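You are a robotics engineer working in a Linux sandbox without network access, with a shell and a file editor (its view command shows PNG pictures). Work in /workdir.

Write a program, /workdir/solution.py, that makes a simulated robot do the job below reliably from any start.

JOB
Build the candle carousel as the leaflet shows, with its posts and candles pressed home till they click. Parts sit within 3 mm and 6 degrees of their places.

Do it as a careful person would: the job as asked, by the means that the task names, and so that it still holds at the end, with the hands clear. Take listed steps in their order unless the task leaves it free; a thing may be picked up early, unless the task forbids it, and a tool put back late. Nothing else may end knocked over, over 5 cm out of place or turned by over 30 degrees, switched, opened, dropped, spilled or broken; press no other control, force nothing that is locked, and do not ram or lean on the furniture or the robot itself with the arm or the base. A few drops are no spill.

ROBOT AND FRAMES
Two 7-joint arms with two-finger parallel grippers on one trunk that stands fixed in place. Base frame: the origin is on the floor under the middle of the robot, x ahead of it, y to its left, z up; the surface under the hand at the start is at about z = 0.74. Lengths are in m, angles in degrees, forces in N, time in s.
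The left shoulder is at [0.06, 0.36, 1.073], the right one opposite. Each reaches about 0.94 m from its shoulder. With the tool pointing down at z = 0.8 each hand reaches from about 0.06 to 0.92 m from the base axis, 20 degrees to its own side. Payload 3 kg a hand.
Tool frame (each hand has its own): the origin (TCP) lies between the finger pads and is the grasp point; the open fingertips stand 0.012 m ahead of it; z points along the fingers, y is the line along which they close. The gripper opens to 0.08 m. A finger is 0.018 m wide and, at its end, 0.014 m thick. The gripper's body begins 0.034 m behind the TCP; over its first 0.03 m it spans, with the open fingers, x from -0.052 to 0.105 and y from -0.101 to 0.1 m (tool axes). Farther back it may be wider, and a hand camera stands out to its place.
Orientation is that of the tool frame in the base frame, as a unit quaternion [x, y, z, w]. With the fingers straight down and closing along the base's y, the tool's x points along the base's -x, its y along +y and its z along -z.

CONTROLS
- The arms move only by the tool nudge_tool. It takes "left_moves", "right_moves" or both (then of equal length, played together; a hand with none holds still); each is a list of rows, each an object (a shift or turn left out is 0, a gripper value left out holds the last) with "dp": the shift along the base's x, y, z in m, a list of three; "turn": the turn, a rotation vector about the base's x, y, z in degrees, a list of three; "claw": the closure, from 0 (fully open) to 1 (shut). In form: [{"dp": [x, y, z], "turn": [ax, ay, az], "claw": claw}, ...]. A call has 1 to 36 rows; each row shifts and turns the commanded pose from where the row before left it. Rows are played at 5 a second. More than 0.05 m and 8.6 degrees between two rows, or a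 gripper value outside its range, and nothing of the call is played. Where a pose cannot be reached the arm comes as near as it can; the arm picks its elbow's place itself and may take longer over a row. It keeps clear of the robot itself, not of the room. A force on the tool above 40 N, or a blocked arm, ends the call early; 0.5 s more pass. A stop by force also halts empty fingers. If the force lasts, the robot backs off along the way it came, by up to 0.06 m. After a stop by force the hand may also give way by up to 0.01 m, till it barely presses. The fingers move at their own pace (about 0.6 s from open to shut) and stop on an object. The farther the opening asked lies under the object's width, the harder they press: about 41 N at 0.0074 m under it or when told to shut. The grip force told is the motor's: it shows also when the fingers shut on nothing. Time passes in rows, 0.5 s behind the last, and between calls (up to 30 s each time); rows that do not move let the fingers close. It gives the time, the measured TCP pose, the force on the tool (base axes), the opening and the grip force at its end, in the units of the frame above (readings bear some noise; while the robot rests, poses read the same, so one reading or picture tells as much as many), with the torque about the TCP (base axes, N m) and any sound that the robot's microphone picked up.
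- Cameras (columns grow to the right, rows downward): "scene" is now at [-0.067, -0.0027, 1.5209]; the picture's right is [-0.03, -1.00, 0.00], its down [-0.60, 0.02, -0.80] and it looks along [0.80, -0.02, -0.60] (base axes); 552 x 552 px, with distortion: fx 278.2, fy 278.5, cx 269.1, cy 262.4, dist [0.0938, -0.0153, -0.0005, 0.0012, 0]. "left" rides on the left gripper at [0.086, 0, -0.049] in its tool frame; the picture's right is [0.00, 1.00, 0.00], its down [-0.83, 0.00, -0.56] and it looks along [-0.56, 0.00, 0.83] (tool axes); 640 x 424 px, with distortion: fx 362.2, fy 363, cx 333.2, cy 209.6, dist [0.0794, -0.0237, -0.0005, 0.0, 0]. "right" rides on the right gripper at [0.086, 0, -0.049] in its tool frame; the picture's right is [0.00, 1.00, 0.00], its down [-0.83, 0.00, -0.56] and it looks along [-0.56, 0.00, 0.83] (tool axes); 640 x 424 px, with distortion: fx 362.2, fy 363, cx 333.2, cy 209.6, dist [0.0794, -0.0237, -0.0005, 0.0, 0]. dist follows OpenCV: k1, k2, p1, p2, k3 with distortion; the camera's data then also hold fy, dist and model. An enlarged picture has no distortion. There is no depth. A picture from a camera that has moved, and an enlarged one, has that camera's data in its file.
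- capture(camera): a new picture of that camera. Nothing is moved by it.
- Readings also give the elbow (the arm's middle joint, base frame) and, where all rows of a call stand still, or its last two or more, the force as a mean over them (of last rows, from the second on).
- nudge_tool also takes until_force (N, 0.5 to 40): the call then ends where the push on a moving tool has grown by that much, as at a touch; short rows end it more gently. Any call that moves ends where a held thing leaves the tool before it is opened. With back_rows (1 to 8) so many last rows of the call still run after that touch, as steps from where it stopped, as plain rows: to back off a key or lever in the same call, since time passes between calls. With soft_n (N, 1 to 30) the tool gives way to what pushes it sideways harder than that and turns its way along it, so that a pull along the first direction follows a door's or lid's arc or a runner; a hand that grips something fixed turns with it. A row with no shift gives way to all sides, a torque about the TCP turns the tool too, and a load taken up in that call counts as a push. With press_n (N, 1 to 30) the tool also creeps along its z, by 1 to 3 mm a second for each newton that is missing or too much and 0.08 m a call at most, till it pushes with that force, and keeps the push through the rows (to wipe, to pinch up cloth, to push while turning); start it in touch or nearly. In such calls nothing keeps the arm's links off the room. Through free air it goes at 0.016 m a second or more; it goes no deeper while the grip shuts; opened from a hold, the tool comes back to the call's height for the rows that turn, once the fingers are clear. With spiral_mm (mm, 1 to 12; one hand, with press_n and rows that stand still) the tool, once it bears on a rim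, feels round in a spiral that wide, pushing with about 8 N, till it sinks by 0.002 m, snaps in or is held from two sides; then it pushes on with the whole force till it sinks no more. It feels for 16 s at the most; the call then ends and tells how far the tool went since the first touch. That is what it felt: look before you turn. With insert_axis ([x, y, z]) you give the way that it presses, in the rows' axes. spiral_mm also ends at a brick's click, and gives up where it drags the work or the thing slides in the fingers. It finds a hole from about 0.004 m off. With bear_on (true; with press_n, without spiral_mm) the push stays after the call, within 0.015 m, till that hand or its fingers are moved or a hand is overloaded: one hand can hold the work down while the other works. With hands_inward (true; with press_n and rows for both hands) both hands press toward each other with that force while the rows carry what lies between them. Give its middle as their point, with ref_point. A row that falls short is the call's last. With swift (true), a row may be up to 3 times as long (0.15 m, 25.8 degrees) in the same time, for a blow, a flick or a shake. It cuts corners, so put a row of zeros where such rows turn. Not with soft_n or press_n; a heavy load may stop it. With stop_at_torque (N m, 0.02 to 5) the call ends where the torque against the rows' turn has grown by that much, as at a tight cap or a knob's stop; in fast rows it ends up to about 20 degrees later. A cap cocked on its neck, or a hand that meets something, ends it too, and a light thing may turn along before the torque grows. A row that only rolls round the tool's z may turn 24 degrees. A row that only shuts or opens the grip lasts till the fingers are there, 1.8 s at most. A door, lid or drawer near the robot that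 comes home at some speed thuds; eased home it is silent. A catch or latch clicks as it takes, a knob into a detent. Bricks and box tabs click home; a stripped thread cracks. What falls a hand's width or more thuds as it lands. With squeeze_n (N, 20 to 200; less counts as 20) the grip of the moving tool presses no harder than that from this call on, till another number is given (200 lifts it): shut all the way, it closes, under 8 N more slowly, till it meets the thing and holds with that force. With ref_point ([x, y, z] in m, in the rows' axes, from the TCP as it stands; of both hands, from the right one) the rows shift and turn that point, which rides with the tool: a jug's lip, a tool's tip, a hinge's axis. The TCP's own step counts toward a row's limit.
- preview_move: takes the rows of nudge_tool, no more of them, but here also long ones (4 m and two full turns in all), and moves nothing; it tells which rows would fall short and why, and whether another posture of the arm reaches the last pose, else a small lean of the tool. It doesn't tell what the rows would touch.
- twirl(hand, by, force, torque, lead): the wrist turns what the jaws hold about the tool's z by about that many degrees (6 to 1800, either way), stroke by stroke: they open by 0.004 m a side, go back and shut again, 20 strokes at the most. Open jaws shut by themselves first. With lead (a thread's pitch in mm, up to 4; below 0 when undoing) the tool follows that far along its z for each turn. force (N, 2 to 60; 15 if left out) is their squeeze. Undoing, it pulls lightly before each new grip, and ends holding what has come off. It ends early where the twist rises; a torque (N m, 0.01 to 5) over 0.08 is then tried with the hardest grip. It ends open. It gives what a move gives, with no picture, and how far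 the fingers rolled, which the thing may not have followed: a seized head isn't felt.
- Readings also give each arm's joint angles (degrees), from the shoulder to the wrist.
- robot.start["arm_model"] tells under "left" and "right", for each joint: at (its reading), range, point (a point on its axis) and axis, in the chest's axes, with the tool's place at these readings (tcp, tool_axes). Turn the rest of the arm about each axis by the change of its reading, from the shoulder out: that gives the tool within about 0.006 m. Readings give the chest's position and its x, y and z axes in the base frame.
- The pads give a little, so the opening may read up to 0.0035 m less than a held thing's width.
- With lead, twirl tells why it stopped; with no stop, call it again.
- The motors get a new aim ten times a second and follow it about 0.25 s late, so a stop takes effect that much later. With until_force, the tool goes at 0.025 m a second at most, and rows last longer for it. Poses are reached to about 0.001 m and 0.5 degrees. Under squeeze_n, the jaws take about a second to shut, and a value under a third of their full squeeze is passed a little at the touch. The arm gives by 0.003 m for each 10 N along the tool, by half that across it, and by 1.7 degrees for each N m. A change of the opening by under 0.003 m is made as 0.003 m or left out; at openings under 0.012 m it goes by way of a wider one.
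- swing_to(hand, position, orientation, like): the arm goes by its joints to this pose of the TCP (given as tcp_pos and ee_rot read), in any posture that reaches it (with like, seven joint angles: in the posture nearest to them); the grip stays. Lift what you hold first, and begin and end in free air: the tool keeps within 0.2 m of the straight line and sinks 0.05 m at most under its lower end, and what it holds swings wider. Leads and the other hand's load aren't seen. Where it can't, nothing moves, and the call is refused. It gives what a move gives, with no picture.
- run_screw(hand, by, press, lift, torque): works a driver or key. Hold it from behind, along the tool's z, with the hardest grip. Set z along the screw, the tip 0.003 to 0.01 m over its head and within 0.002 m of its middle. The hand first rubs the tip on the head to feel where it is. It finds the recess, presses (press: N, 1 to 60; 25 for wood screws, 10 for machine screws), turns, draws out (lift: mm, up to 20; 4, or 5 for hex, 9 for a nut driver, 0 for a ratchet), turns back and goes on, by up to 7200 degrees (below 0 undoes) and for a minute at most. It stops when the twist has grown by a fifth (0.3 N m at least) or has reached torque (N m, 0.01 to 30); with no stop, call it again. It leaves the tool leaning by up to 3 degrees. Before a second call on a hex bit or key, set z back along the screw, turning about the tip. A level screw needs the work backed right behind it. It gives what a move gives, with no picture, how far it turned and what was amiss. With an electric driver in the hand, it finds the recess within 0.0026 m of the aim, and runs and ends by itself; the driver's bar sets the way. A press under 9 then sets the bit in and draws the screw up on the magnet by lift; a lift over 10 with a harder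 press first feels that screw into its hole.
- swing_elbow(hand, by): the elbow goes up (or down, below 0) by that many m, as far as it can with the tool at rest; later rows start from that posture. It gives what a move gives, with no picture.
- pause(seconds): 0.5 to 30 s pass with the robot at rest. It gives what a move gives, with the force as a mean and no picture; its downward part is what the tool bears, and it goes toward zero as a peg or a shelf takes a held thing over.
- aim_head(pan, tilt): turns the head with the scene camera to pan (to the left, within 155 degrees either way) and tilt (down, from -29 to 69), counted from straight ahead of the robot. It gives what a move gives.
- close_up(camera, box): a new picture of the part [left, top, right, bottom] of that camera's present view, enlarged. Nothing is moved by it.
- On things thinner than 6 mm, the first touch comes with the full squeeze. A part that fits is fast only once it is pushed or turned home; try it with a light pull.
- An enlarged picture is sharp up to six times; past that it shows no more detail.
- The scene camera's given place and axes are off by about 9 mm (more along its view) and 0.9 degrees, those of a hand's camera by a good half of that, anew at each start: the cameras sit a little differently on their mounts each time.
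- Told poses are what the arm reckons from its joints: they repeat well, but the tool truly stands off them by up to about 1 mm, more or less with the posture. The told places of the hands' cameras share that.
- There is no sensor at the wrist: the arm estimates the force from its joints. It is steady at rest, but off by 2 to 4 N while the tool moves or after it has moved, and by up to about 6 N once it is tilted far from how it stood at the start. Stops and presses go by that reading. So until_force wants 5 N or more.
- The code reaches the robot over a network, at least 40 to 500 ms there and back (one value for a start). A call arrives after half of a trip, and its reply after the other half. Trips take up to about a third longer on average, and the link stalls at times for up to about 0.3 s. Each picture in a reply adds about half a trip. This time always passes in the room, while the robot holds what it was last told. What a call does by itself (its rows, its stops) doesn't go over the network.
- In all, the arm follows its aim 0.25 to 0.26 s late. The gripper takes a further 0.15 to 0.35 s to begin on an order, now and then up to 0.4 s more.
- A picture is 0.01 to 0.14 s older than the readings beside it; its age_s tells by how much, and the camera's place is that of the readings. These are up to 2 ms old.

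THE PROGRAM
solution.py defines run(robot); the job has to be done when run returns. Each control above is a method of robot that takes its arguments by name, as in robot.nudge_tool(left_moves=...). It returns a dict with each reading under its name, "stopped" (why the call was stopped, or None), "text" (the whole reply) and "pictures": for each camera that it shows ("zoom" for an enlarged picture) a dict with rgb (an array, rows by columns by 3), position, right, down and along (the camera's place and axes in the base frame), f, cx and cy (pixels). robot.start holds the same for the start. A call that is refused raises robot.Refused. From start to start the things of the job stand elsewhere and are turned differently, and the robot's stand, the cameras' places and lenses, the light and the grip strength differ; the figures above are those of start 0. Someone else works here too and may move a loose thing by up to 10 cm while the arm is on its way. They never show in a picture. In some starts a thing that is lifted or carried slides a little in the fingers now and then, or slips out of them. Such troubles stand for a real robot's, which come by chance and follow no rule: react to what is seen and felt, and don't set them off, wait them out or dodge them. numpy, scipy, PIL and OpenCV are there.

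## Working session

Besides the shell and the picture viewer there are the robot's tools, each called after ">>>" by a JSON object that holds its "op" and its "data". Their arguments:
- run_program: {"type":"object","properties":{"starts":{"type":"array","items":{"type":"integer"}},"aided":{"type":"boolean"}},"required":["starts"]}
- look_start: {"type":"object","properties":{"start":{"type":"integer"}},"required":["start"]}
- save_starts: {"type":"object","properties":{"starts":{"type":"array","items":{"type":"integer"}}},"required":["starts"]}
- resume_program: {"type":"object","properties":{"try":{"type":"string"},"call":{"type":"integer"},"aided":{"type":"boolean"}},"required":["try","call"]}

Start 0 reads:
t: 0.0
left_tcp_pos: [0.4647, 0.2828, 1.0674]
left_ee_rot: [0.0, 1.0, 0.0, 0.001]
left_contact_force: [0.0, 0.1, 0.0]
left_moment: [-0.01, 0.0, 0.0]
left_gripper_width: 0.08
left_grasp_force: 0.1
left_joint angles: [4.5, -23.5, 5.9, 143.6, 2.8, 59.8, 8.5]
left_elbow: [0.009, 0.356, 1.3949]
right_tcp_pos: [0.5229, -0.1888, 1.0465]
right_ee_rot: [0.0, 1.0, 0.0, 0.0]
right_contact_force: [0.1, 0.1, -0.1]
right_moment: [0.0, 0.01, 0.0]
right_gripper_width: 0.08
right_grasp_force: 0.1
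right_joint angles: [14.3, -7.6, 5.8, 131.2, 0.9, 56.4, 19.6]
right_elbow: [0.0961, -0.3419, 1.397]
chest position: [-0.0001, 0.0001, 1.0731]
chest axes: [[1.0, -0.0002, 0.0], [0.0002, 1.0, 0.0], [0.0, 0.0, 1.0]]
head pan, tilt: [-1.6, 37.1]
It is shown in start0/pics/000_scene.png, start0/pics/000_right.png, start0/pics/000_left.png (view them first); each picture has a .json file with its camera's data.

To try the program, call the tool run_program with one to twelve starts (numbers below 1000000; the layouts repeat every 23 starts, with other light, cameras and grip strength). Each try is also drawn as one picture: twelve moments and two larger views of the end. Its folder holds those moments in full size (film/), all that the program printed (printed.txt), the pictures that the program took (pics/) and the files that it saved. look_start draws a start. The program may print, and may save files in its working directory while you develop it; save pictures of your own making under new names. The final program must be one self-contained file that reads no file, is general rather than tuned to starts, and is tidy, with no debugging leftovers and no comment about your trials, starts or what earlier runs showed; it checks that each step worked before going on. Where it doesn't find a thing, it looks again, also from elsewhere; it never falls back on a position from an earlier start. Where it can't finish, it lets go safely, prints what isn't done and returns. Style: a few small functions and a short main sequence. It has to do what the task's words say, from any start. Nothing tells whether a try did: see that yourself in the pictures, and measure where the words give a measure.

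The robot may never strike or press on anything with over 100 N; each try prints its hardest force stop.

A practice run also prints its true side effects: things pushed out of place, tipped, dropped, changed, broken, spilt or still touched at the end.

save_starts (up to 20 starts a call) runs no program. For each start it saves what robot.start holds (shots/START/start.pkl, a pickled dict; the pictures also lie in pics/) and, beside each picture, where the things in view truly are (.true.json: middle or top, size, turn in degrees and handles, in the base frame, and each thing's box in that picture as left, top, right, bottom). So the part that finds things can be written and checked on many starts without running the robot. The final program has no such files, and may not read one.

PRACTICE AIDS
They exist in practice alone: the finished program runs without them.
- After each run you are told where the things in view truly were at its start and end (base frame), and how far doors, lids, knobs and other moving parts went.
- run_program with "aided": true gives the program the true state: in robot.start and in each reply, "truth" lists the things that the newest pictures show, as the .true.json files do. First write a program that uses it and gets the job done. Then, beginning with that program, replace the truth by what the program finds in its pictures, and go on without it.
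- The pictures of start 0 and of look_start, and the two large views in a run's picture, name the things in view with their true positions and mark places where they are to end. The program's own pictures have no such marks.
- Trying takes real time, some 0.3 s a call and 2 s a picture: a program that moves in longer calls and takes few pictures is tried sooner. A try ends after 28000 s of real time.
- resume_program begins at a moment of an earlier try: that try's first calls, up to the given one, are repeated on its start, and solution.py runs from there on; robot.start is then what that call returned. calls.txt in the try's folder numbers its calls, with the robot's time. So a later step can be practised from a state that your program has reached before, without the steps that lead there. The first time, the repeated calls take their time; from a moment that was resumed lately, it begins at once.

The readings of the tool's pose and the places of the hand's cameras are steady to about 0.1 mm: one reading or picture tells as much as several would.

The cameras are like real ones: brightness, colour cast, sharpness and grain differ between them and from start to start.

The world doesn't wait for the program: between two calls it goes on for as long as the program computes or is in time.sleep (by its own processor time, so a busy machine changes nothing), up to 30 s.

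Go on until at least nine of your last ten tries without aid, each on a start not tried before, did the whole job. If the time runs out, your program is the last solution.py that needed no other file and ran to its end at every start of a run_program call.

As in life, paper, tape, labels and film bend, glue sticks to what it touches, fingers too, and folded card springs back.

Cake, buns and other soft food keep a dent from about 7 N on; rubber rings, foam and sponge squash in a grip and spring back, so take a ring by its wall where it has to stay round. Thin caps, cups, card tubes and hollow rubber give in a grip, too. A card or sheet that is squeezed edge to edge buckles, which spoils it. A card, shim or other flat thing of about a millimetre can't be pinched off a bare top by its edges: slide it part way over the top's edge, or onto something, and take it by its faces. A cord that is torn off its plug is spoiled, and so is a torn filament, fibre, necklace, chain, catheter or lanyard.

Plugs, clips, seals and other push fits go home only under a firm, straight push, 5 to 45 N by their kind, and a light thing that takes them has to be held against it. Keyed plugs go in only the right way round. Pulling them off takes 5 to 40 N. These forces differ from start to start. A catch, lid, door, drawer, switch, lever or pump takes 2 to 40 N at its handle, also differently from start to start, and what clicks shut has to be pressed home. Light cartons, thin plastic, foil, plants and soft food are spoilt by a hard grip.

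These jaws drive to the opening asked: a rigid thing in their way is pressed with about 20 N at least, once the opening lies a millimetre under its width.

```bash
cd /workdir; ls -laR . | head -50; cat start0/pics/*.json; nproc; free -g; python3 -c "import cv2, scipy, numpy; print(cv2.__version__, scipy.__version__, numpy.__version__)"
```

```text
.:
total 16
drwxr-xr-x  4 agent agent 4096 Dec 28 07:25 .
drwxr-xr-x 22 root  root  4096 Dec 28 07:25 ..
drwxr-xr-x  2 agent agent 4096 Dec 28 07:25 pics
drwxr-xr-x  3 agent agent 4096 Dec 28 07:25 start0

./pics:
total 8
drwxr-xr-x 2 agent agent 4096 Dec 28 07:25 .
drwxr-xr-x 4 agent agent 4096 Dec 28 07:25 ..

./start0:
total 12
drwxr-xr-x 3 agent agent 4096 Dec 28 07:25 .
drwxr-xr-x 4 agent agent 4096 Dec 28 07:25 ..
drwxr-xr-x 2 agent agent 4096 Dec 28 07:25 pics

./start0/pics:
total 1164
drwxr-xr-x 2 agent agent   4096 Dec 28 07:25 .
drwxr-xr-x 3 agent agent   4096 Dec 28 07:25 ..
-rw-r--r-- 1 agent agent    272 Jan  1  1970 000_left.json
-rw-r--r-- 1 agent agent 334336 Jan  1  1970 000_left.png
-rw-r--r-- 1 agent agent    273 Jan  1  1970 000_right.json
-rw-r--r-- 1 agent agent 367190 Jan  1  1970 000_right.png
-rw-r--r-- 1 agent agent    279 Jan  1  1970 000_scene.json
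-rw-r--r-- 1 agent agent 465079 Jan  1  1970 000_scene.png
{"position": [0.3786, 0.2842, 1.1156], "right": [0.0008, 1.0, -0.0017], "down": [0.8277, 0.0003, 0.5612], "along": [0.5612, -0.0018, -0.8277], "f": 362.2, "cx": 333.2, "cy": 209.6, "fy": 363.0, "dist": [0.0794, -0.0237, -0.0005, 0.0, 0], "model": "radial", "age_s": 0.038}{"position": [0.4372, -0.1887, 1.0942], "right": [0.0003, 1.0, -0.0008], "down": [0.8284, 0.0002, 0.5602], "along": [0.5602, -0.0008, -0.8284], "f": 362.2, "cx": 333.2, "cy": 209.6, "fy": 363.0, "dist": [0.0794, -0.0237, -0.0005, 0.0, 0], "model": "radial", "age_s": 0.018}{"position": [-0.067, -0.0027, 1.5209], "right": [-0.0277, -0.9996, 0.0], "down": [-0.6031, 0.0167, -0.7975], "along": [0.7972, -0.0221, -0.6033], "f": 278.2, "cx": 269.1, "cy": 262.4, "fy": 278.5, "dist": [0.0938, -0.0153, -0.0005, 0.0012, 0], "model": "radial", "age_s": 0.022}2
               total        used        free      shared  buff/cache   available
Mem:               3           0           3           0           0           3
Swap:              0           0           0
4.12.0 1.16.1 2.3.5
```

View /workdir/start0/pics/000_scene.png

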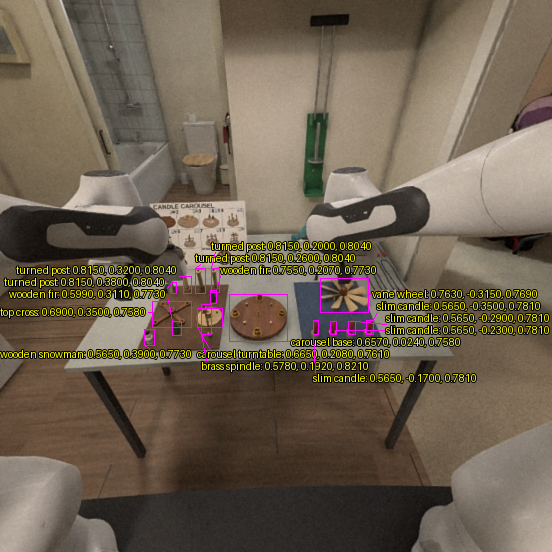

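View /workdir/start0/pics/000_right.png

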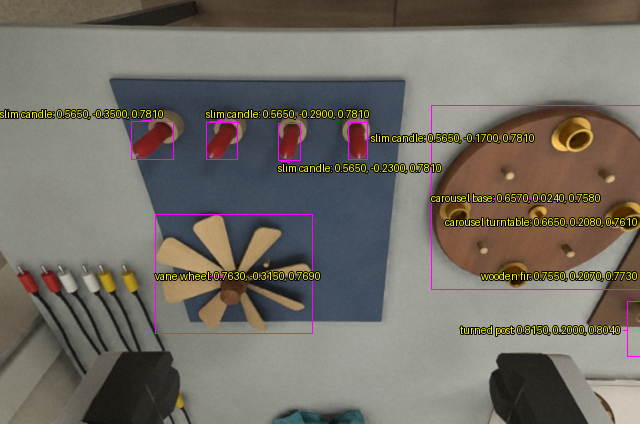

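View /workdir/start0/pics/000_left.png

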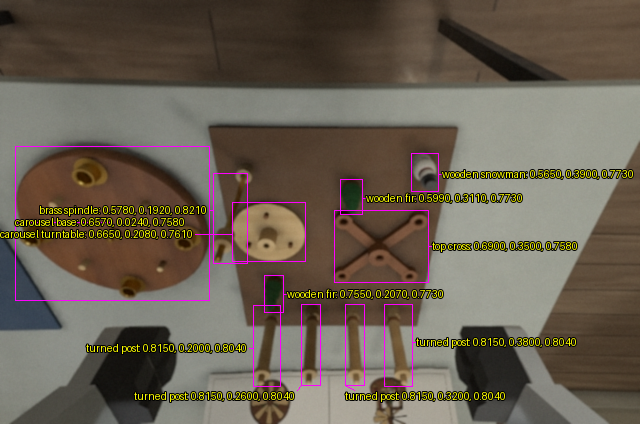

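>>> {"op": "save_starts", "data": {"starts": [0,1,2,3,4,5,6,7,8,9,10,11]}}

```text
shots/0: start.pkl, pics/000_scene.true.json, pics/000_right.true.json, pics/000_left.true.json
shots/1: start.pkl, pics/000_scene.true.json, pics/000_right.true.json, pics/000_left.true.json
shots/2: start.pkl, pics/000_scene.true.json, pics/000_right.true.json, pics/000_left.true.json
shots/3: start.pkl, pics/000_scene.true.json, pics/000_right.true.json, pics/000_left.true.json
shots/4: start.pkl, pics/000_scene.true.json, pics/000_right.true.json, pics/000_left.true.json
shots/5: start.pkl, pics/000_scene.true.json, pics/000_right.true.json, pics/000_left.true.json
shots/6: start.pkl, pics/000_scene.true.json, pics/000_right.true.json, pics/000_left.true.json
shots/7: start.pkl, pics/000_scene.true.json, pics/000_right.true.json, pics/000_left.true.json
shots/8: start.pkl, pics/000_scene.true.json, pics/000_right.true.json, pics/000_left.true.json
shots/9: start.pkl, pics/000_scene.true.json, pics/000_right.true.json, pics/000_left.true.json
shots/10: start.pkl, pics/000_scene.true.json, pics/000_right.true.json, pics/000_left.true.json
shots/11: start.pkl, pics/000_scene.true.json, pics/000_right.true.json, pics/000_left.true.json
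```

```bash
cd /workdir; ls -R shots | head -30; cat shots/0/pics/*scene*.true.json
```

```text
shots:
0
1
10
11
2
3
4
5
6
7
8
9

shots/0:
pics
start.pkl

shots/0/pics:
000_left.json
000_left.png
000_left.true.json
000_right.json
000_right.png
000_right.true.json
000_scene.json
000_scene.png
000_scene.true.json

shots/1:
{"time_s": 0.0, "things": [{"name": "carousel base", "centre": [0.657, 0.024, 0.758], "size": [0.212, 0.212, 0.037], "yaw": 178.0, "tilt": 0, "foot_top_z": [0.74, 0.777], "box": [229, 294, 287, 341]}, {"name": "carousel turntable", "centre": [0.665, 0.208, 0.761], "size": [0.092, 0.092, 0.03], "yaw": -90.0, "tilt": 0, "foot_top_z": [0.746, 0.776], "box": [197, 308, 222, 327]}, {"name": "wooden snowman", "centre": [0.565, 0.39, 0.773], "size": [0.024, 0.024, 0.054], "yaw": -90.0, "tilt": 0, "foot_top_z": [0.746, 0.8], "box": [144, 329, 154, 345]}, {"name": "wooden fir", "centre": [0.755, 0.207, 0.773], "size": [0.026, 0.026, 0.055], "yaw": 174.0, "tilt": 0, "foot_top_z": [0.746, 0.801], "box": [210, 290, 216, 303]}, {"name": "wooden fir", "centre": [0.599, 0.311, 0.773], "size": [0.026, 0.026, 0.055], "yaw": 51.0, "tilt": 0, "foot_top_z": [0.746, 0.801], "box": [172, 321, 181, 335]}, {"name": "top cross", "centre": [0.69, 0.35, 0.758], "size": [0.115, 0.115, 0.024], "yaw": -90.0, "tilt": 0, "foot_top_z": [0.746, 0.77], "box": [152, 301, 191, 327]}, {"name": "brass spindle", "centre": [0.578, 0.192, 0.821], "size": [0.016, 0.016, 0.15], "yaw": -90.0, "tilt": 3, "foot_top_z": [0.746, 0.896], "box": [201, 304, 211, 334]}, {"name": "vane wheel", "centre": [0.763, -0.315, 0.769], "size": [0.19, 0.19, 0.046], "yaw": 12.0, "tilt": 0, "foot_top_z": [0.746, 0.792], "box": [320, 278, 368, 312]}, {"name": "turned post", "centre": [0.815, 0.38, 0.804], "size": [0.021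, 0.021, 0.117], "yaw": -90.0, "tilt": 0, "foot_top_z": [0.746, 0.863], "box": [171, 282, 176, 293]}, {"name": "turned post", "centre": [0.815, 0.32, 0.804], "size": [0.021, 0.021, 0.117], "yaw": -90.0, "tilt": 0, "foot_top_z": [0.746, 0.863], "box": [183, 276, 191, 293]}, {"name": "turned post", "centre": [0.815, 0.26, 0.804], "size": [0.021, 0.021, 0.117], "yaw": -90.0, "tilt": 0, "foot_top_z": [0.746, 0.863], "box": [195, 268, 205, 293]}, {"name": "turned post", "centre": [0.815, 0.2, 0.804], "size": [0.021, 0.021, 0.117], "yaw": -90.0, "tilt": 0, "foot_top_z": [0.746, 0.863], "box": [211, 268, 219, 292]}, {"name": "slim candle", "centre": [0.565, -0.17, 0.781], "size": [0.014, 0.014, 0.07], "yaw": -90.0, "tilt": 0, "foot_top_z": [0.746, 0.816], "box": [313, 320, 318, 334]}, {"name": "slim candle", "centre": [0.565, -0.23, 0.781], "size": [0.014, 0.014, 0.07], "yaw": -90.0, "tilt": 0, "foot_top_z": [0.746, 0.816], "box": [330, 321, 336, 334]}, {"name": "slim candle", "centre": [0.565, -0.29, 0.781], "size": [0.014, 0.014, 0.07], "yaw": -90.0, "tilt": 0, "foot_top_z": [0.746, 0.816], "box": [348, 321, 355, 334]}, {"name": "slim candle", "centre": [0.565, -0.35, 0.781], "size": [0.014, 0.014, 0.07], "yaw": -90.0, "tilt": 0, "foot_top_z": [0.746, 0.816], "box": [366, 320, 373, 334]}]}
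```

```bash
cd /workdir; cat > solution.py <<'E'
from PIL import Image
def run(robot):
    print({k:(v if k not in('pictures',) else list(v)) for k,v in robot.start.items()})
    r=robot.nudge_tool(left_moves=[{"dp":[-0.02,0.03,0.02]}]*6, right_moves=[{"dp":[-0.02,-0.03,0.02]}]*6)
    print(r['text']); print(list(r['pictures']))
    r=robot.capture(camera='scene'); print(r['text'])
    r=robot.close_up(camera='scene', box=[145,190,255,265]); print(r['text'])
    print({k:v for k,v in r['pictures']['zoom'].items() if k!='rgb'}, r['pictures']['zoom']['rgb'].shape)
    r=robot.close_up(camera='scene', box=[135,255,255,355])
    r=robot.close_up(camera='scene', box=[215,270,305,360])
    r=robot.close_up(camera='scene', box=[290,260,390,360])
E
python3 - <<'E'
import json
for s in range(12):
    t=json.load(open(f'/workdir/shots/{s}/pics/000_scene.true.json'))
    print(s)
    for x in t['things']: print('  ',x['name'],x['centre'],x['size'],x['yaw'],x['tilt'],x['foot_top_z'])
E
```

```text
0
   carousel base [0.657, 0.024, 0.758] [0.212, 0.212, 0.037] 178.0 0 [0.74, 0.777]
   carousel turntable [0.665, 0.208, 0.761] [0.092, 0.092, 0.03] -90.0 0 [0.746, 0.776]
   wooden snowman [0.565, 0.39, 0.773] [0.024, 0.024, 0.054] -90.0 0 [0.746, 0.8]
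   wooden fir [0.755, 0.207, 0.773] [0.026, 0.026, 0.055] 174.0 0 [0.746, 0.801]
   wooden fir [0.599, 0.311, 0.773] [0.026, 0.026, 0.055] 51.0 0 [0.746, 0.801]
   top cross [0.69, 0.35, 0.758] [0.115, 0.115, 0.024] -90.0 0 [0.746, 0.77]
   brass spindle [0.578, 0.192, 0.821] [0.016, 0.016, 0.15] -90.0 3 [0.746, 0.896]
   vane wheel [0.763, -0.315, 0.769] [0.19, 0.19, 0.046] 12.0 0 [0.746, 0.792]
   turned post [0.815, 0.38, 0.804] [0.021, 0.021, 0.117] -90.0 0 [0.746, 0.863]
   turned post [0.815, 0.32, 0.804] [0.021, 0.021, 0.117] -90.0 0 [0.746, 0.863]
   turned post [0.815, 0.26, 0.804] [0.021, 0.021, 0.117] -90.0 0 [0.746, 0.863]
   turned post [0.815, 0.2, 0.804] [0.021, 0.021, 0.117] -90.0 0 [0.746, 0.863]
   slim candle [0.565, -0.17, 0.781] [0.014, 0.014, 0.07] -90.0 0 [0.746, 0.816]
   slim candle [0.565, -0.23, 0.781] [0.014, 0.014, 0.07] -90.0 0 [0.746, 0.816]
   slim candle [0.565, -0.29, 0.781] [0.014, 0.014, 0.07] -90.0 0 [0.746, 0.816]
   slim candle [0.565, -0.35, 0.781] [0.014, 0.014, 0.07] -90.0 0 [0.746, 0.816]
1
   carousel base [0.77, 0.015, 0.758] [0.212, 0.212, 0.037] -90.0 0 [0.74, 0.777]
   carousel turntable [0.733, 0.202, 0.761] [0.092, 0.092, 0.03] -7.0 0 [0.746, 0.776]
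   wooden snowman [0.705, 0.286, 0.773] [0.024, 0.024, 0.054] -149.0 0 [0.746, 0.8]
   wooden fir [0.811, 0.331, 0.773] [0.026, 0.026, 0.055] -89.0 0 [0.746, 0.801]
   wooden fir [0.825, 0.388, 0.773] [0.026, 0.026, 0.055] 71.0 0 [0.746, 0.801]
   top cross [0.721, 0.384, 0.758] [0.115, 0.115, 0.024] 93.0 0 [0.746, 0.77]
   brass spindle [0.628, 0.192, 0.821] [0.016, 0.016, 0.15] -90.0 3 [0.746, 0.896]
   vane wheel [0.783, -0.233, 0.769] [0.19, 0.19, 0.046] -61.0 0 [0.746, 0.792]
   turned post [0.865, 0.38, 0.804] [0.021, 0.021, 0.117] -90.0 0 [0.746, 0.863]
   turned post [0.865, 0.32, 0.804] [0.021, 0.021, 0.117] -90.0 0 [0.746, 0.863]
   turned post [0.865, 0.26, 0.804] [0.021, 0.021, 0.117] -90.0 0 [0.746, 0.863]
   turned post [0.865, 0.2, 0.804] [0.021, 0.021, 0.117] -90.0 0 [0.746, 0.863]
   slim candle [0.615, -0.17, 0.781] [0.014, 0.014, 0.07] -90.0 0 [0.746, 0.816]
   slim candle [0.615, -0.23, 0.781] [0.014, 0.014, 0.07] -90.0 0 [0.746, 0.816]
   slim candle [0.615, -0.29, 0.781] [0.014, 0.014, 0.07] -90.0 0 [0.746, 0.816]
   slim candle [0.615, -0.35, 0.781] [0.014, 0.014, 0.07] -90.0 0 [0.746, 0.816]
2
   carousel base [0.72, -0.035, 0.758] [0.212, 0.212, 0.037] -90.0 0 [0.74, 0.777]
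   carousel turntable [0.679, 0.157, 0.761] [0.092, 0.092, 0.03] 36.0 0 [0.746, 0.776]
   wooden snowman [0.599, 0.34, 0.773] [0.024, 0.024, 0.054] -114.0 0 [0.746, 0.8]
   wooden fir [0.578, 0.278, 0.773] [0.026, 0.026, 0.055] 1.0 0 [0.746, 0.801]
   wooden fir [0.585, 0.179, 0.773] [0.026, 0.026, 0.055] 90.0 0 [0.746, 0.801]
   top cross [0.703, 0.325, 0.758] [0.115, 0.115, 0.024] 9.0 0 [0.746, 0.77]
   brass spindle [0.578, 0.142, 0.821] [0.016, 0.016, 0.15] -90.0 3 [0.746, 0.896]
   vane wheel [0.736, -0.283, 0.769] [0.19, 0.19, 0.046] -167.0 0 [0.746, 0.792]
   turned post [0.815, 0.33, 0.804] [0.021, 0.021, 0.117] -90.0 0 [0.746, 0.863]
   turned post [0.815, 0.27, 0.804] [0.021, 0.021, 0.117] -90.0 0 [0.746, 0.863]
   turned post [0.815, 0.21, 0.804] [0.021, 0.021, 0.117] -90.0 0 [0.746, 0.863]
   turned post [0.815, 0.15, 0.804] [0.021, 0.021, 0.117] -90.0 0 [0.746, 0.863]
   slim candle [0.557, -0.219, 0.781] [0.014, 0.014, 0.07] -91.0 0 [0.746, 0.816]
   slim candle [0.555, -0.278, 0.781] [0.014, 0.014, 0.07] -91.0 0 [0.746, 0.816]
   slim candle [0.554, -0.338, 0.781] [0.014, 0.014, 0.07] -91.0 0 [0.746, 0.816]
   slim candle [0.553, -0.398, 0.781] [0.014, 0.014, 0.07] -91.0 0 [0.746, 0.816]
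3
   carousel base [0.659, -0.042, 0.758] [0.212, 0.212, 0.037] -90.0 0 [0.74, 0.777]
   carousel turntable [0.615, 0.158, 0.761] [0.092, 0.092, 0.03] -90.0 0 [0.746, 0.776]
   wooden snowman [0.71, 0.344, 0.773] [0.024, 0.024, 0.054] 167.0 0 [0.746, 0.8]
   wooden fir [0.515, 0.278, 0.773] [0.026, 0.026, 0.055] -90.0 0 [0.746, 0.801]
   wooden fir [0.527, 0.193, 0.773] [0.026, 0.026, 0.055] 109.0 0 [0.746, 0.801]
   top cross [0.615, 0.316, 0.758] [0.115, 0.115, 0.024] 79.0 0 [0.746, 0.77]
   brass spindle [0.528, 0.142, 0.821] [0.016, 0.016, 0.15] -90.0 3 [0.746, 0.896]
   vane wheel [0.705, -0.284, 0.769] [0.19, 0.19, 0.046] -170.0 2 [0.743, 0.796]
   turned post [0.765, 0.33, 0.804] [0.021, 0.021, 0.117] -90.0 0 [0.746, 0.863]
   turned post [0.765, 0.27, 0.804] [0.021, 0.021, 0.117] -90.0 0 [0.746, 0.863]
   turned post [0.765, 0.21, 0.804] [0.021, 0.021, 0.117] -90.0 0 [0.746, 0.863]
   turned post [0.765, 0.15, 0.804] [0.021, 0.021, 0.117] -90.0 0 [0.746, 0.863]
   slim candle [0.508, -0.212, 0.781] [0.014, 0.014, 0.07] -91.0 0 [0.746, 0.816]
   slim candle [0.506, -0.272, 0.781] [0.014, 0.014, 0.07] -91.0 0 [0.746, 0.816]
   slim candle [0.505, -0.332, 0.781] [0.014, 0.014, 0.07] -91.0 0 [0.746, 0.816]
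   slim candle [0.503, -0.392, 0.781] [0.014, 0.014, 0.07] -91.0 0 [0.746, 0.816]
4
   carousel base [0.69, 0.113, 0.758] [0.212, 0.212, 0.037] -89.0 0 [0.74, 0.777]
   carousel turntable [0.696, 0.298, 0.761] [0.092, 0.092, 0.03] -20.0 0 [0.746, 0.776]
   wooden snowman [0.534, 0.487, 0.773] [0.024, 0.024, 0.054] -89.0 0 [0.746, 0.8]
   wooden fir [0.555, 0.444, 0.773] [0.026, 0.026, 0.055] -126.0 0 [0.746, 0.801]
   wooden fir [0.551, 0.385, 0.773] [0.026, 0.026, 0.055] 88.0 0 [0.746, 0.801]
   top cross [0.66, 0.448, 0.758] [0.115, 0.115, 0.024] -89.0 0 [0.746, 0.77]
   brass spindle [0.549, 0.289, 0.821] [0.016, 0.016, 0.15] -89.0 3 [0.746, 0.896]
   vane wheel [0.688, -0.204, 0.769] [0.19, 0.19, 0.046] 86.0 0 [0.746, 0.792]
   turned post [0.785, 0.48, 0.804] [0.021, 0.021, 0.117] -89.0 0 [0.746, 0.863]
   turned post [0.785, 0.42, 0.804] [0.021, 0.021, 0.117] -89.0 0 [0.746, 0.863]
   turned post [0.786, 0.36, 0.804] [0.021, 0.021, 0.117] -89.0 0 [0.746, 0.863]
   turned post [0.786, 0.3, 0.804] [0.021, 0.021, 0.117] -89.0 0 [0.746, 0.863]
   slim candle [0.495, -0.07, 0.781] [0.014, 0.014, 0.07] -87.0 0 [0.746, 0.816]
   slim candle [0.498, -0.13, 0.781] [0.014, 0.014, 0.07] -87.0 0 [0.746, 0.816]
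   slim candle [0.501, -0.19, 0.781] [0.014, 0.014, 0.07] -87.0 0 [0.746, 0.816]
   slim candle [0.503, -0.25, 0.781] [0.014, 0.014, 0.07] -87.0 0 [0.746, 0.816]
5
   carousel base [0.67, 0.065, 0.758] [0.212, 0.212, 0.037] -90.0 0 [0.74, 0.777]
   carousel turntable [0.627, 0.252, 0.761] [0.092, 0.092, 0.03] -86.0 0 [0.746, 0.776]
   wooden snowman [0.558, 0.394, 0.773] [0.024, 0.024, 0.054] -90.0 0 [0.746, 0.8]
   wooden fir [0.725, 0.444, 0.773] [0.026, 0.026, 0.055] 88.0 0 [0.746, 0.801]
   wooden fir [0.523, 0.303, 0.773] [0.026, 0.026, 0.055] -86.0 0 [0.746, 0.801]
   top cross [0.642, 0.396, 0.758] [0.115, 0.115, 0.024] -86.0 0 [0.746, 0.77]
   brass spindle [0.541, 0.23, 0.821] [0.016, 0.016, 0.15] -86.0 3 [0.746, 0.896]
   vane wheel [0.673, -0.175, 0.769] [0.19, 0.19, 0.046] 78.0 0 [0.746, 0.792]
   turned post [0.764, 0.434, 0.804] [0.021, 0.021, 0.117] -86.0 0 [0.746, 0.863]
   turned post [0.769, 0.375, 0.804] [0.021, 0.021, 0.117] -86.0 0 [0.746, 0.863]
   turned post [0.773, 0.315, 0.804] [0.021, 0.021, 0.117] -86.0 0 [0.746, 0.863]
   turned post [0.777, 0.255, 0.804] [0.021, 0.021, 0.117] -86.0 0 [0.746, 0.863]
   slim candle [0.501, -0.137, 0.781] [0.014, 0.014, 0.07] -85.0 0 [0.746, 0.816]
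   slim candle [0.506, -0.197, 0.781] [0.014, 0.014, 0.07] -85.0 0 [0.746, 0.816]
   slim candle [0.512, -0.256, 0.781] [0.014, 0.014, 0.07] -85.0 0 [0.746, 0.816]
   slim candle [0.518, -0.316, 0.781] [0.014, 0.014, 0.07] -85.0 0 [0.746, 0.816]
6
   carousel base [0.737, -0.002, 0.758] [0.212, 0.212, 0.037] -86.0 0 [0.74, 0.777]
   carousel turntable [0.724, 0.2, 0.761] [0.092, 0.092, 0.03] -86.0 0 [0.746, 0.776]
   wooden snowman [0.638, 0.358, 0.773] [0.024, 0.024, 0.054] -46.0 0 [0.746, 0.8]
   wooden fir [0.615, 0.313, 0.773] [0.026, 0.026, 0.055] -86.0 0 [0.746, 0.801]
   wooden fir [0.803, 0.195, 0.773] [0.026, 0.026, 0.055] 84.0 0 [0.746, 0.801]
   top cross [0.75, 0.362, 0.758] [0.115, 0.115, 0.024] -133.0 0 [0.746, 0.77]
   brass spindle [0.638, 0.178, 0.821] [0.016, 0.016, 0.15] -86.0 3 [0.746, 0.896]
   vane wheel [0.73, -0.267, 0.769] [0.19, 0.19, 0.046] -87.0 0 [0.746, 0.792]
   turned post [0.861, 0.383, 0.804] [0.021, 0.021, 0.117] -86.0 0 [0.746, 0.863]
   turned post [0.865, 0.323, 0.804] [0.021, 0.021, 0.117] -86.0 0 [0.746, 0.863]
   turned post [0.87, 0.263, 0.804] [0.021, 0.021, 0.117] -86.0 0 [0.746, 0.863]
   turned post [0.874, 0.204, 0.804] [0.021, 0.021, 0.117] -86.0 0 [0.746, 0.863]
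   slim candle [0.591, -0.185, 0.781] [0.014, 0.014, 0.07] -89.0 0 [0.746, 0.816]
   slim candle [0.592, -0.245, 0.781] [0.014, 0.014, 0.07] -89.0 0 [0.746, 0.816]
   slim candle [0.592, -0.305, 0.781] [0.014, 0.014, 0.07] -89.0 0 [0.746, 0.816]
   slim candle [0.593, -0.365, 0.781] [0.014, 0.014, 0.07] -89.0 0 [0.746, 0.816]
7
   carousel base [0.709, 0.001, 0.758] [0.212, 0.212, 0.037] -80.0 0 [0.74, 0.777]
   carousel turntable [0.663, 0.232, 0.761] [0.092, 0.092, 0.03] -169.0 0 [0.746, 0.776]
   wooden snowman [0.567, 0.395, 0.773] [0.024, 0.024, 0.054] -144.0 0 [0.746, 0.8]
   wooden fir [0.536, 0.337, 0.773] [0.026, 0.026, 0.055] -90.0 0 [0.746, 0.801]
   wooden fir [0.536, 0.275, 0.773] [0.026, 0.026, 0.055] -90.0 0 [0.746, 0.801]
   top cross [0.661, 0.359, 0.758] [0.115, 0.115, 0.024] -90.0 0 [0.746, 0.77]
   brass spindle [0.549, 0.201, 0.821] [0.016, 0.016, 0.15] -90.0 3 [0.746, 0.896]
   vane wheel [0.639, -0.306, 0.769] [0.19, 0.19, 0.046] -98.0 0 [0.746, 0.792]
   turned post [0.786, 0.39, 0.804] [0.021, 0.021, 0.117] -90.0 0 [0.746, 0.863]
   turned post [0.786, 0.33, 0.804] [0.021, 0.021, 0.117] -90.0 0 [0.746, 0.863]
   turned post [0.786, 0.27, 0.804] [0.021, 0.021, 0.117] -90.0 0 [0.746, 0.863]
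   turned post [0.787, 0.21, 0.804] [0.021, 0.021, 0.117] -90.0 0 [0.746, 0.863]
   slim candle [0.503, -0.195, 0.781] [0.014, 0.014, 0.07] -90.0 0 [0.746, 0.816]
   slim candle [0.503, -0.255, 0.781] [0.014, 0.014, 0.07] -90.0 0 [0.746, 0.816]
   slim candle [0.503, -0.315, 0.781] [0.014, 0.014, 0.07] -90.0 0 [0.746, 0.816]
   slim candle [0.502, -0.375, 0.781] [0.014, 0.014, 0.07] -90.0 0 [0.746, 0.816]
8
   carousel base [0.782, 0.058, 0.758] [0.212, 0.212, 0.037] -90.0 0 [0.74, 0.777]
   carousel turntable [0.712, 0.24, 0.761] [0.092, 0.092, 0.03] 96.0 0 [0.746, 0.776]
   wooden snowman [0.657, 0.364, 0.773] [0.024, 0.024, 0.054] -113.0 0 [0.746, 0.8]
   wooden fir [0.806, 0.275, 0.773] [0.026, 0.026, 0.055] -26.0 0 [0.746, 0.801]
   wooden fir [0.798, 0.222, 0.773] [0.026, 0.026, 0.055] 12.0 0 [0.746, 0.801]
   top cross [0.751, 0.367, 0.758] [0.115, 0.115, 0.024] -89.0 0 [0.746, 0.77]
   brass spindle [0.633, 0.229, 0.821] [0.016, 0.016, 0.15] -86.0 3 [0.746, 0.896]
   vane wheel [0.811, -0.201, 0.769] [0.19, 0.19, 0.046] 59.0 0 [0.746, 0.792]
   turned post [0.857, 0.432, 0.804] [0.021, 0.021, 0.117] -86.0 0 [0.746, 0.863]
   turned post [0.861, 0.372, 0.804] [0.021, 0.021, 0.117] -86.0 0 [0.746, 0.863]
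   turned post [0.865, 0.312, 0.804] [0.021, 0.021, 0.117] -86.0 0 [0.746, 0.863]
   turned post [0.869, 0.253, 0.804] [0.021, 0.021, 0.117] -86.0 0 [0.746, 0.863]
   slim candle [0.605, -0.126, 0.781] [0.014, 0.014, 0.07] -89.0 0 [0.746, 0.816]
   slim candle [0.607, -0.186, 0.781] [0.014, 0.014, 0.07] -89.0 0 [0.746, 0.816]
   slim candle [0.608, -0.246, 0.781] [0.014, 0.014, 0.07] -89.0 0 [0.746, 0.816]
   slim candle [0.61, -0.306, 0.781] [0.014, 0.014, 0.07] -89.0 0 [0.746, 0.816]
9
   carousel base [0.703, 0.112, 0.758] [0.212, 0.212, 0.037] -94.0 0 [0.74, 0.777]
   carousel turntable [0.665, 0.308, 0.761] [0.092, 0.092, 0.03] -90.0 0 [0.746, 0.776]
   wooden snowman [0.565, 0.49, 0.773] [0.024, 0.024, 0.054] -90.0 0 [0.746, 0.8]
   wooden fir [0.565, 0.428, 0.773] [0.026, 0.026, 0.055] -90.0 0 [0.746, 0.801]
   wooden fir [0.586, 0.361, 0.773] [0.026, 0.026, 0.055] 147.0 0 [0.746, 0.801]
   top cross [0.713, 0.443, 0.758] [0.115, 0.115, 0.024] 17.0 0 [0.746, 0.77]
   brass spindle [0.578, 0.292, 0.821] [0.016, 0.016, 0.15] -90.0 3 [0.746, 0.896]
   vane wheel [0.751, -0.196, 0.77] [0.19, 0.19, 0.046] -157.0 2 [0.742, 0.797]
   turned post [0.815, 0.48, 0.804] [0.021, 0.021, 0.117] -90.0 0 [0.746, 0.863]
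   turned post [0.815, 0.42, 0.804] [0.021, 0.021, 0.117] -90.0 0 [0.746, 0.863]
   turned post [0.815, 0.36, 0.804] [0.021, 0.021, 0.117] -90.0 0 [0.746, 0.863]
   turned post [0.815, 0.3, 0.804] [0.021, 0.021, 0.117] -90.0 0 [0.746, 0.863]
   slim candle [0.565, -0.07, 0.781] [0.014, 0.014, 0.07] -90.0 0 [0.746, 0.816]
   slim candle [0.565, -0.13, 0.781] [0.014, 0.014, 0.07] -90.0 0 [0.746, 0.816]
   slim candle [0.565, -0.19, 0.781] [0.014, 0.014, 0.07] -90.0 0 [0.746, 0.816]
   slim candle [0.565, -0.25, 0.781] [0.014, 0.014, 0.07] -90.0 0 [0.746, 0.816]
10
   carousel base [0.68, 0.059, 0.758] [0.212, 0.212, 0.037] -92.0 0 [0.74, 0.777]
   carousel turntable [0.653, 0.253, 0.761] [0.092, 0.092, 0.03] 102.0 0 [0.746, 0.776]
   wooden snowman [0.553, 0.423, 0.773] [0.024, 0.024, 0.054] -55.0 0 [0.746, 0.8]
   wooden fir [0.538, 0.378, 0.773] [0.026, 0.026, 0.055] -89.0 0 [0.746, 0.801]
   wooden fir [0.562, 0.32, 0.773] [0.026, 0.026, 0.055] -63.0 0 [0.746, 0.801]
   top cross [0.663, 0.402, 0.758] [0.115, 0.115, 0.024] -89.0 0 [0.746, 0.77]
   brass spindle [0.554, 0.242, 0.821] [0.016, 0.016, 0.15] -89.0 3 [0.746, 0.896]
   vane wheel [0.644, -0.227, 0.769] [0.19, 0.19, 0.046] -95.0 1 [0.745, 0.793]
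   turned post [0.787, 0.435, 0.804] [0.021, 0.021, 0.117] -89.0 0 [0.746, 0.863]
   turned post [0.788, 0.375, 0.804] [0.021, 0.021, 0.117] -89.0 0 [0.746, 0.863]
   turned post [0.79, 0.315, 0.804] [0.021, 0.021, 0.117] -89.0 0 [0.746, 0.863]
   turned post [0.791, 0.255, 0.804] [0.021, 0.021, 0.117] -89.0 0 [0.746, 0.863]
   slim candle [0.514, -0.118, 0.781] [0.014, 0.014, 0.07] -92.0 0 [0.746, 0.816]
   slim candle [0.513, -0.178, 0.781] [0.014, 0.014, 0.07] -92.0 0 [0.746, 0.816]
   slim candle [0.511, -0.238, 0.781] [0.014, 0.014, 0.07] -92.0 0 [0.746, 0.816]
   slim candle [0.509, -0.298, 0.781] [0.014, 0.014, 0.07] -92.0 0 [0.746, 0.816]
11
   carousel base [0.723, 0.034, 0.758] [0.212, 0.212, 0.037] -89.0 0 [0.74, 0.777]
   carousel turntable [0.733, 0.211, 0.761] [0.092, 0.092, 0.03] 172.0 0 [0.746, 0.776]
   wooden snowman [0.651, 0.377, 0.773] [0.024, 0.024, 0.054] 172.0 0 [0.746, 0.8]
   wooden fir [0.82, 0.185, 0.773] [0.026, 0.026, 0.055] 94.0 0 [0.746, 0.801]
   wooden fir [0.67, 0.304, 0.773] [0.026, 0.026, 0.055] 126.0 0 [0.746, 0.801]
   top cross [0.767, 0.37, 0.758] [0.115, 0.115, 0.024] -93.0 0 [0.746, 0.77]
   brass spindle [0.628, 0.192, 0.821] [0.016, 0.016, 0.15] -90.0 3 [0.746, 0.896]
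   vane wheel [0.752, -0.2, 0.769] [0.19, 0.19, 0.046] -1.0 0 [0.746, 0.792]
   turned post [0.865, 0.38, 0.804] [0.021, 0.021, 0.117] -90.0 0 [0.746, 0.863]
   turned post [0.865, 0.32, 0.804] [0.021, 0.021, 0.117] -90.0 0 [0.746, 0.863]
   turned post [0.865, 0.26, 0.804] [0.021, 0.021, 0.117] -90.0 0 [0.746, 0.863]
   turned post [0.865, 0.2, 0.804] [0.021, 0.021, 0.117] -90.0 0 [0.746, 0.863]
   slim candle [0.603, -0.148, 0.781] [0.014, 0.014, 0.07] -89.0 0 [0.746, 0.816]
   slim candle [0.604, -0.208, 0.781] [0.014, 0.014, 0.07] -89.0 0 [0.746, 0.816]
   slim candle [0.605, -0.268, 0.781] [0.014, 0.014, 0.07] -89.0 0 [0.746, 0.816]
   slim candle [0.606, -0.328, 0.781] [0.014, 0.014, 0.07] -89.0 0 [0.746, 0.816]
```

>>> {"op": "run_program", "data": {"starts": [0], "aided": true}}

```text
start 0: the program ran to its end; ended at 2 s after 6 calls; force stops 0; side effects: none; picture: runs/002_start0/film.png
truly, at the start (base frame, m): carousel base middle [0.657, 0.024, 0.758], turned 178.0 degrees; carousel turntable middle [0.665, 0.208, 0.761], turned -90.0 degrees; wooden snowman middle [0.565, 0.39, 0.773], turned -90.0 degrees; wooden fir middle [0.755, 0.207, 0.773], turned 174.0 degrees; wooden fir middle [0.599, 0.311, 0.773], turned 51.0 degrees; top cross middle [0.69, 0.35, 0.758], turned -90.0 degrees; brass spindle middle [0.578, 0.192, 0.821], turned -90.0 degrees; vane wheel middle [0.763, -0.315, 0.769], turned 12.0 degrees; turned post middle [0.815, 0.38, 0.804], turned -90.0 degrees; turned post middle [0.815, 0.32, 0.804], turned -90.0 degrees; turned post middle [0.815, 0.26, 0.804], turned -90.0 degrees; turned post middle [0.815, 0.2, 0.804], turned -90.0 degrees; slim candle middle [0.565, -0.17, 0.781], turned -90.0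 degrees; slim candle middle [0.565, -0.23, 0.781], turned -90.0 degrees; slim candle middle [0.565, -0.29, 0.781], turned -90.0 degrees; slim candle middle [0.565, -0.35, 0.781], turned -90.0 degrees
truly, at the end (base frame, m): carousel base middle [0.657, 0.024, 0.758], turned 178.0 degrees; carousel turntable middle [0.665, 0.208, 0.761], turned -90.0 degrees; wooden snowman middle [0.565, 0.39, 0.773], turned -90.0 degrees; wooden fir middle [0.755, 0.207, 0.773], turned 174.0 degrees; wooden fir middle [0.599, 0.311, 0.773], turned 51.0 degrees; top cross middle [0.69, 0.35, 0.758], turned -90.0 degrees; brass spindle middle [0.578, 0.192, 0.821], turned -90.0 degrees; vane wheel middle [0.763, -0.315, 0.769], turned 12.0 degrees; turned post middle [0.815, 0.38, 0.804], turned -90.0 degrees; turned post middle [0.815, 0.32, 0.804], turned -90.0 degrees; turned post middle [0.815, 0.26, 0.804], turned -90.0 degrees; turned post middle [0.815, 0.2, 0.804], turned -90.0 degrees; slim candle middle [0.565, -0.17, 0.781], turned -90.0 degrees; slim candle middle [0.565, -0.23, 0.781], turned -90.0 degrees; slim candle middle [0.565, -0.29, 0.781], turned -90.0 degrees; slim candle middle [0.565, -0.35, 0.781], turned -90.0 degrees
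09.0, 119.0]], 'point': [[0.06, 0.36, 0.0], [0.06, 0.36, 0.0], [-0.0657, 0.3699, 0.2897], [0.0086, 0.3556, 0.3225], [0.3774, 0.2961, 0.2011], [0.3774, 0.2961, 0.2011], [0.4645, 0.283, 0.0942]], 'axis': [[0.0, 0.0, -1.0], [0.0787, 0.9969, 0.0], [0.3979, -0.0314, -0.9169], [0.1721, 0.9842, 0.0409], [-0.8554, 0.1287, 0.5017], [0.1484, 0.9889, -0.0006], [-0.001, 0.0008, 1.0]], 'slides': [False, False, False, False, False, False, False], 'tcp': [0.4646, 0.2829, -0.0058], 'tool_axes': [[-1.0, 0.0001, -0.001], [0.0002, 1.0, -0.0008], [0.001, -0.0008, -1.0]]}, 'right': {'at': [14.34, -7.62, 5.83, 131.17, 0.95, 56.41, 19.61], 'range': [[-164.0, 164.0], [-99.0, 99.0], [-164.0, 164.0], [6.0, 174.0], [-164.0, 164.0], [-33.0, 179.0], [-209.0, 119.0]], 'point': [[0.06, -0.36, 0.0], [0.06, -0.36, 0.0], [0.0194, -0.3704, 0.3132], [0.0961, -0.3421, 0.3241], [0.44, -0.2182, 0.1804], [0.44, -0.2182, 0.1804], [0.5229, -0.1886, 0.0734]], 'axis': [[0.0, 0.0, 1.0], [-0.2477, 0.9688, 0.0], [-0.1285, -0.0329, 0.9912], [-0.344, 0.9389, -0.0135], [0.7847, 0.2796, -0.5532], [-0.3354, 0.9421, 0.0003], [-0.0001, 0.0003, -1.0]], 'slides': [False, False, False, False, False, False, False], 'tcp': [0.5229, -0.1886, -0.0266], 'tool_axes': [[-1.0, 0.0001, 0.0001], [0.0001, 1.0, 0.0003], [-0.0001, 0.0003, -1.0]]}}}
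t: 1.8
left_tcp_pos: [0.3444, 0.4627, 1.1868]
left_ee_rot: [0.001, 1.0, -0.002, 0.002]
left_contact_force: [1.4, -1.5, -0.1]
left_moment: [0.03, 0.18, -0.02]
left_gripper_width: 0.08
left_grasp_force: 0.0
left_joint angles: [-5.1, -48.3, -10.3, 142.6, -7.4, 85.1, -11.5]
left_elbow: [-0.1219, 0.3581, 1.3439]
right_tcp_pos: [0.4031, -0.3684, 1.1662]
right_ee_rot: [0.0, 1.0, 0.002, 0.001]
right_contact_force: [-0.4, -0.7, 0.8]
right_moment: [-0.06, -0.09, 0.02]
right_gripper_width: 0.08
right_grasp_force: 0.1
right_joint angles: [6.3, -39.9, -6.0, 141.2, -3.8, 78.5, 2.4]
right_elbow: [-0.0779, -0.3841, 1.3681]
left joints allow a turn about the tool's z of: [260.0, -210.0]
right joints allow a turn about the tool's z of: [180.0, -270.0]
chest position: [0.0001, 0.0001, 1.0731]
chest axes: [[1.0, 0.0, -0.0003], [0.0, 1.0, -0.0001], [0.0003, 0.0001, 1.0]]
head pan, tilt: [-1.6, 37.1]
[]
taken
5.10 times; it has an f, cx and cy of its own
{'position': array([-0.067 , -0.0027,  1.5209]), 'right': array([-0.0276, -0.9996,  0.    ]), 'down': array([-0.6031,  0.0166, -0.7975]), 'along': array([ 0.7972, -0.022 , -0.6034]), 'f': 1420.0, 'cx': 623.5, 'cy': 452.6, 'age_s': 0.029} (552, 552, 3)
```

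```bash
cd /workdir; ls -R runs; head -c 3000 runs/002_start0/printed.txt; cat runs/002_start0/calls.txt
```

```text
runs:
002_start0

runs/002_start0:
calls.txt
film
film.png
pics
printed.txt
solution.py

runs/002_start0/film:
00_0s.png
01_0s.png
02_0s.png
03_2s.png
04_2s.png
05_2s.png
06_2s.png
07_2s.png
08_2s.png
09_2s.png
10_2s.png
11_2s.png

runs/002_start0/pics:
000_left.json
000_left.png
000_right.json
000_right.png
000_scene.json
000_scene.png
002_scene.json
002_scene.png
003_zoom.json
003_zoom.png
004_zoom.json
004_zoom.png
005_zoom.json
005_zoom.png
006_zoom.json
006_zoom.png
{'stopped': None, 'text': 't: 0.0\nleft_tcp_pos: [0.4647, 0.2828, 1.0674]\nleft_ee_rot: [0.0, 1.0, 0.0, 0.001]\nleft_contact_force: [0.0, 0.1, 0.0]\nleft_moment: [-0.01, 0.0, 0.0]\nleft_gripper_width: 0.08\nleft_grasp_force: 0.1\nleft_joint angles: [4.5, -23.5, 5.9, 143.6, 2.8, 59.8, 8.5]\nleft_elbow: [0.009, 0.356, 1.3949]\nright_tcp_pos: [0.5229, -0.1888, 1.0465]\nright_ee_rot: [0.0, 1.0, 0.0, 0.0]\nright_contact_force: [0.1, 0.1, -0.1]\nright_moment: [0.0, 0.01, 0.0]\nright_gripper_width: 0.08\nright_grasp_force: 0.1\nright_joint angles: [14.3, -7.6, 5.8, 131.2, 0.9, 56.4, 19.6]\nright_elbow: [0.0961, -0.3419, 1.397]\nchest position: [-0.0001, 0.0001, 1.0731]\nchest axes: [[1.0, -0.0002, 0.0], [0.0002, 1.0, 0.0], [0.0, 0.0, 1.0]]\nhead pan, tilt: [-1.6, 37.1]', 't': 0.0, 'left_tcp_pos': [0.4647, 0.2828, 1.0674], 'left_ee_rot': [0.0, 1.0, 0.0, 0.001], 'left_contact_force': [0.0, 0.1, 0.0], 'left_moment': [-0.01, 0.0, 0.0], 'left_gripper_width': 0.08, 'left_grasp_force': 0.1, 'left_joint angles': [4.5, -23.5, 5.9, 143.6, 2.8, 59.8, 8.5], 'left_elbow': [0.009, 0.356, 1.3949], 'right_tcp_pos': [0.5229, -0.1888, 1.0465], 'right_ee_rot': [0.0, 1.0, 0.0, 0.0], 'right_contact_force': [0.1, 0.1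, -0.1], 'right_moment': [0.0, 0.01, 0.0], 'right_gripper_width': 0.08, 'right_grasp_force': 0.1, 'right_joint angles': [14.3, -7.6, 5.8, 131.2, 0.9, 56.4, 19.6], 'right_elbow': [0.0961, -0.3419, 1.397], 'chest position': [-0.0001, 0.0001, 1.0731], 'chest axes': [[1.0, -0.0002, 0.0], [0.0002, 1.0, 0.0], [0.0, 0.0, 1.0]], 'head pan, tilt': [-1.6, 37.1], 'truth': [{'name': 'carousel base', 'centre': [0.657, 0.024, 0.758], 'size': [0.212, 0.212, 0.037], 'yaw': 178.0, 'tilt': 0, 'foot_top_z': [0.74, 0.777]}, {'name': 'carousel turntable', 'centre': [0.665, 0.208, 0.761], 'size': [0.092, 0.092, 0.03], 'yaw': -90.0, 'tilt': 0, 'foot_top_z': [0.746, 0.776]}, {'name': 'wooden snowman', 'centre': [0.565, 0.39, 0.773], 'size': [0.024, 0.024, 0.054], 'yaw': -90.0, 'tilt': 0, 'foot_top_z': [0.746, 0.8]}, {'name': 'wooden fir', 'centre': [0.755, 0.207, 0.773], 'size': [0.026, 0.026, 0.055], 'yaw': 174.0, 'tilt': 0, 'foot_top_z': [0.746, 0.801]}, {'name': 'wooden fir', 'centre': [0.599, 0.311, 0.773], 'size': [0.026, 0.026, 0.055], 'yaw': 51.0, 'tilt': 0, 'foot_top_z': [0.746, 0.801]}, {'name': 'top cross', 'centre': [0.69, 0.35, 0.758], 'size': [0.115, 0.115, 0.024], 'yaw': -90.0, 'tilt': 0, 'foot_top_z': [0.746, 0.77]}, {'name': 'brass spindle', 'centre': [0.578, 0.192, 0.821], 'size': [0.016, 0.016, 0.15], 'yaw': -90.0, 'tilt': 3, 'foot_top_z': [0.746, 0.896]}, {'name': 'vane wheel', 'centre': [0.763, -0.315, 0.769], 'size': [0.19, 0.19, 0.046], 'yaw': 12.0, 'tilt': 0, 'foot_top_z': [0.746, 0.792]}, {'name': 'turned post', 'centre': [0.815, 0.38, 0.804], 'size': [0.021, 0.021, 0.117], 'yaw': -90.0, 'tilt': 0, 'foot_top_z': [0.746, 0.863]}, {'name': 'turned post', 'centre': [0.815, 0.32, 0.804], 'size': [0.021, 0.021, 0.117], 'yaw': -90.0, 'tilt': 0, 'foot_top_z': [0.746, 0.1 1.8 s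 nudge_tool
2 1.9 s capture
3 2.0 s close_up
4 2.1 s close_up
5 2.3 s close_up
6 2.4 s close_up
```

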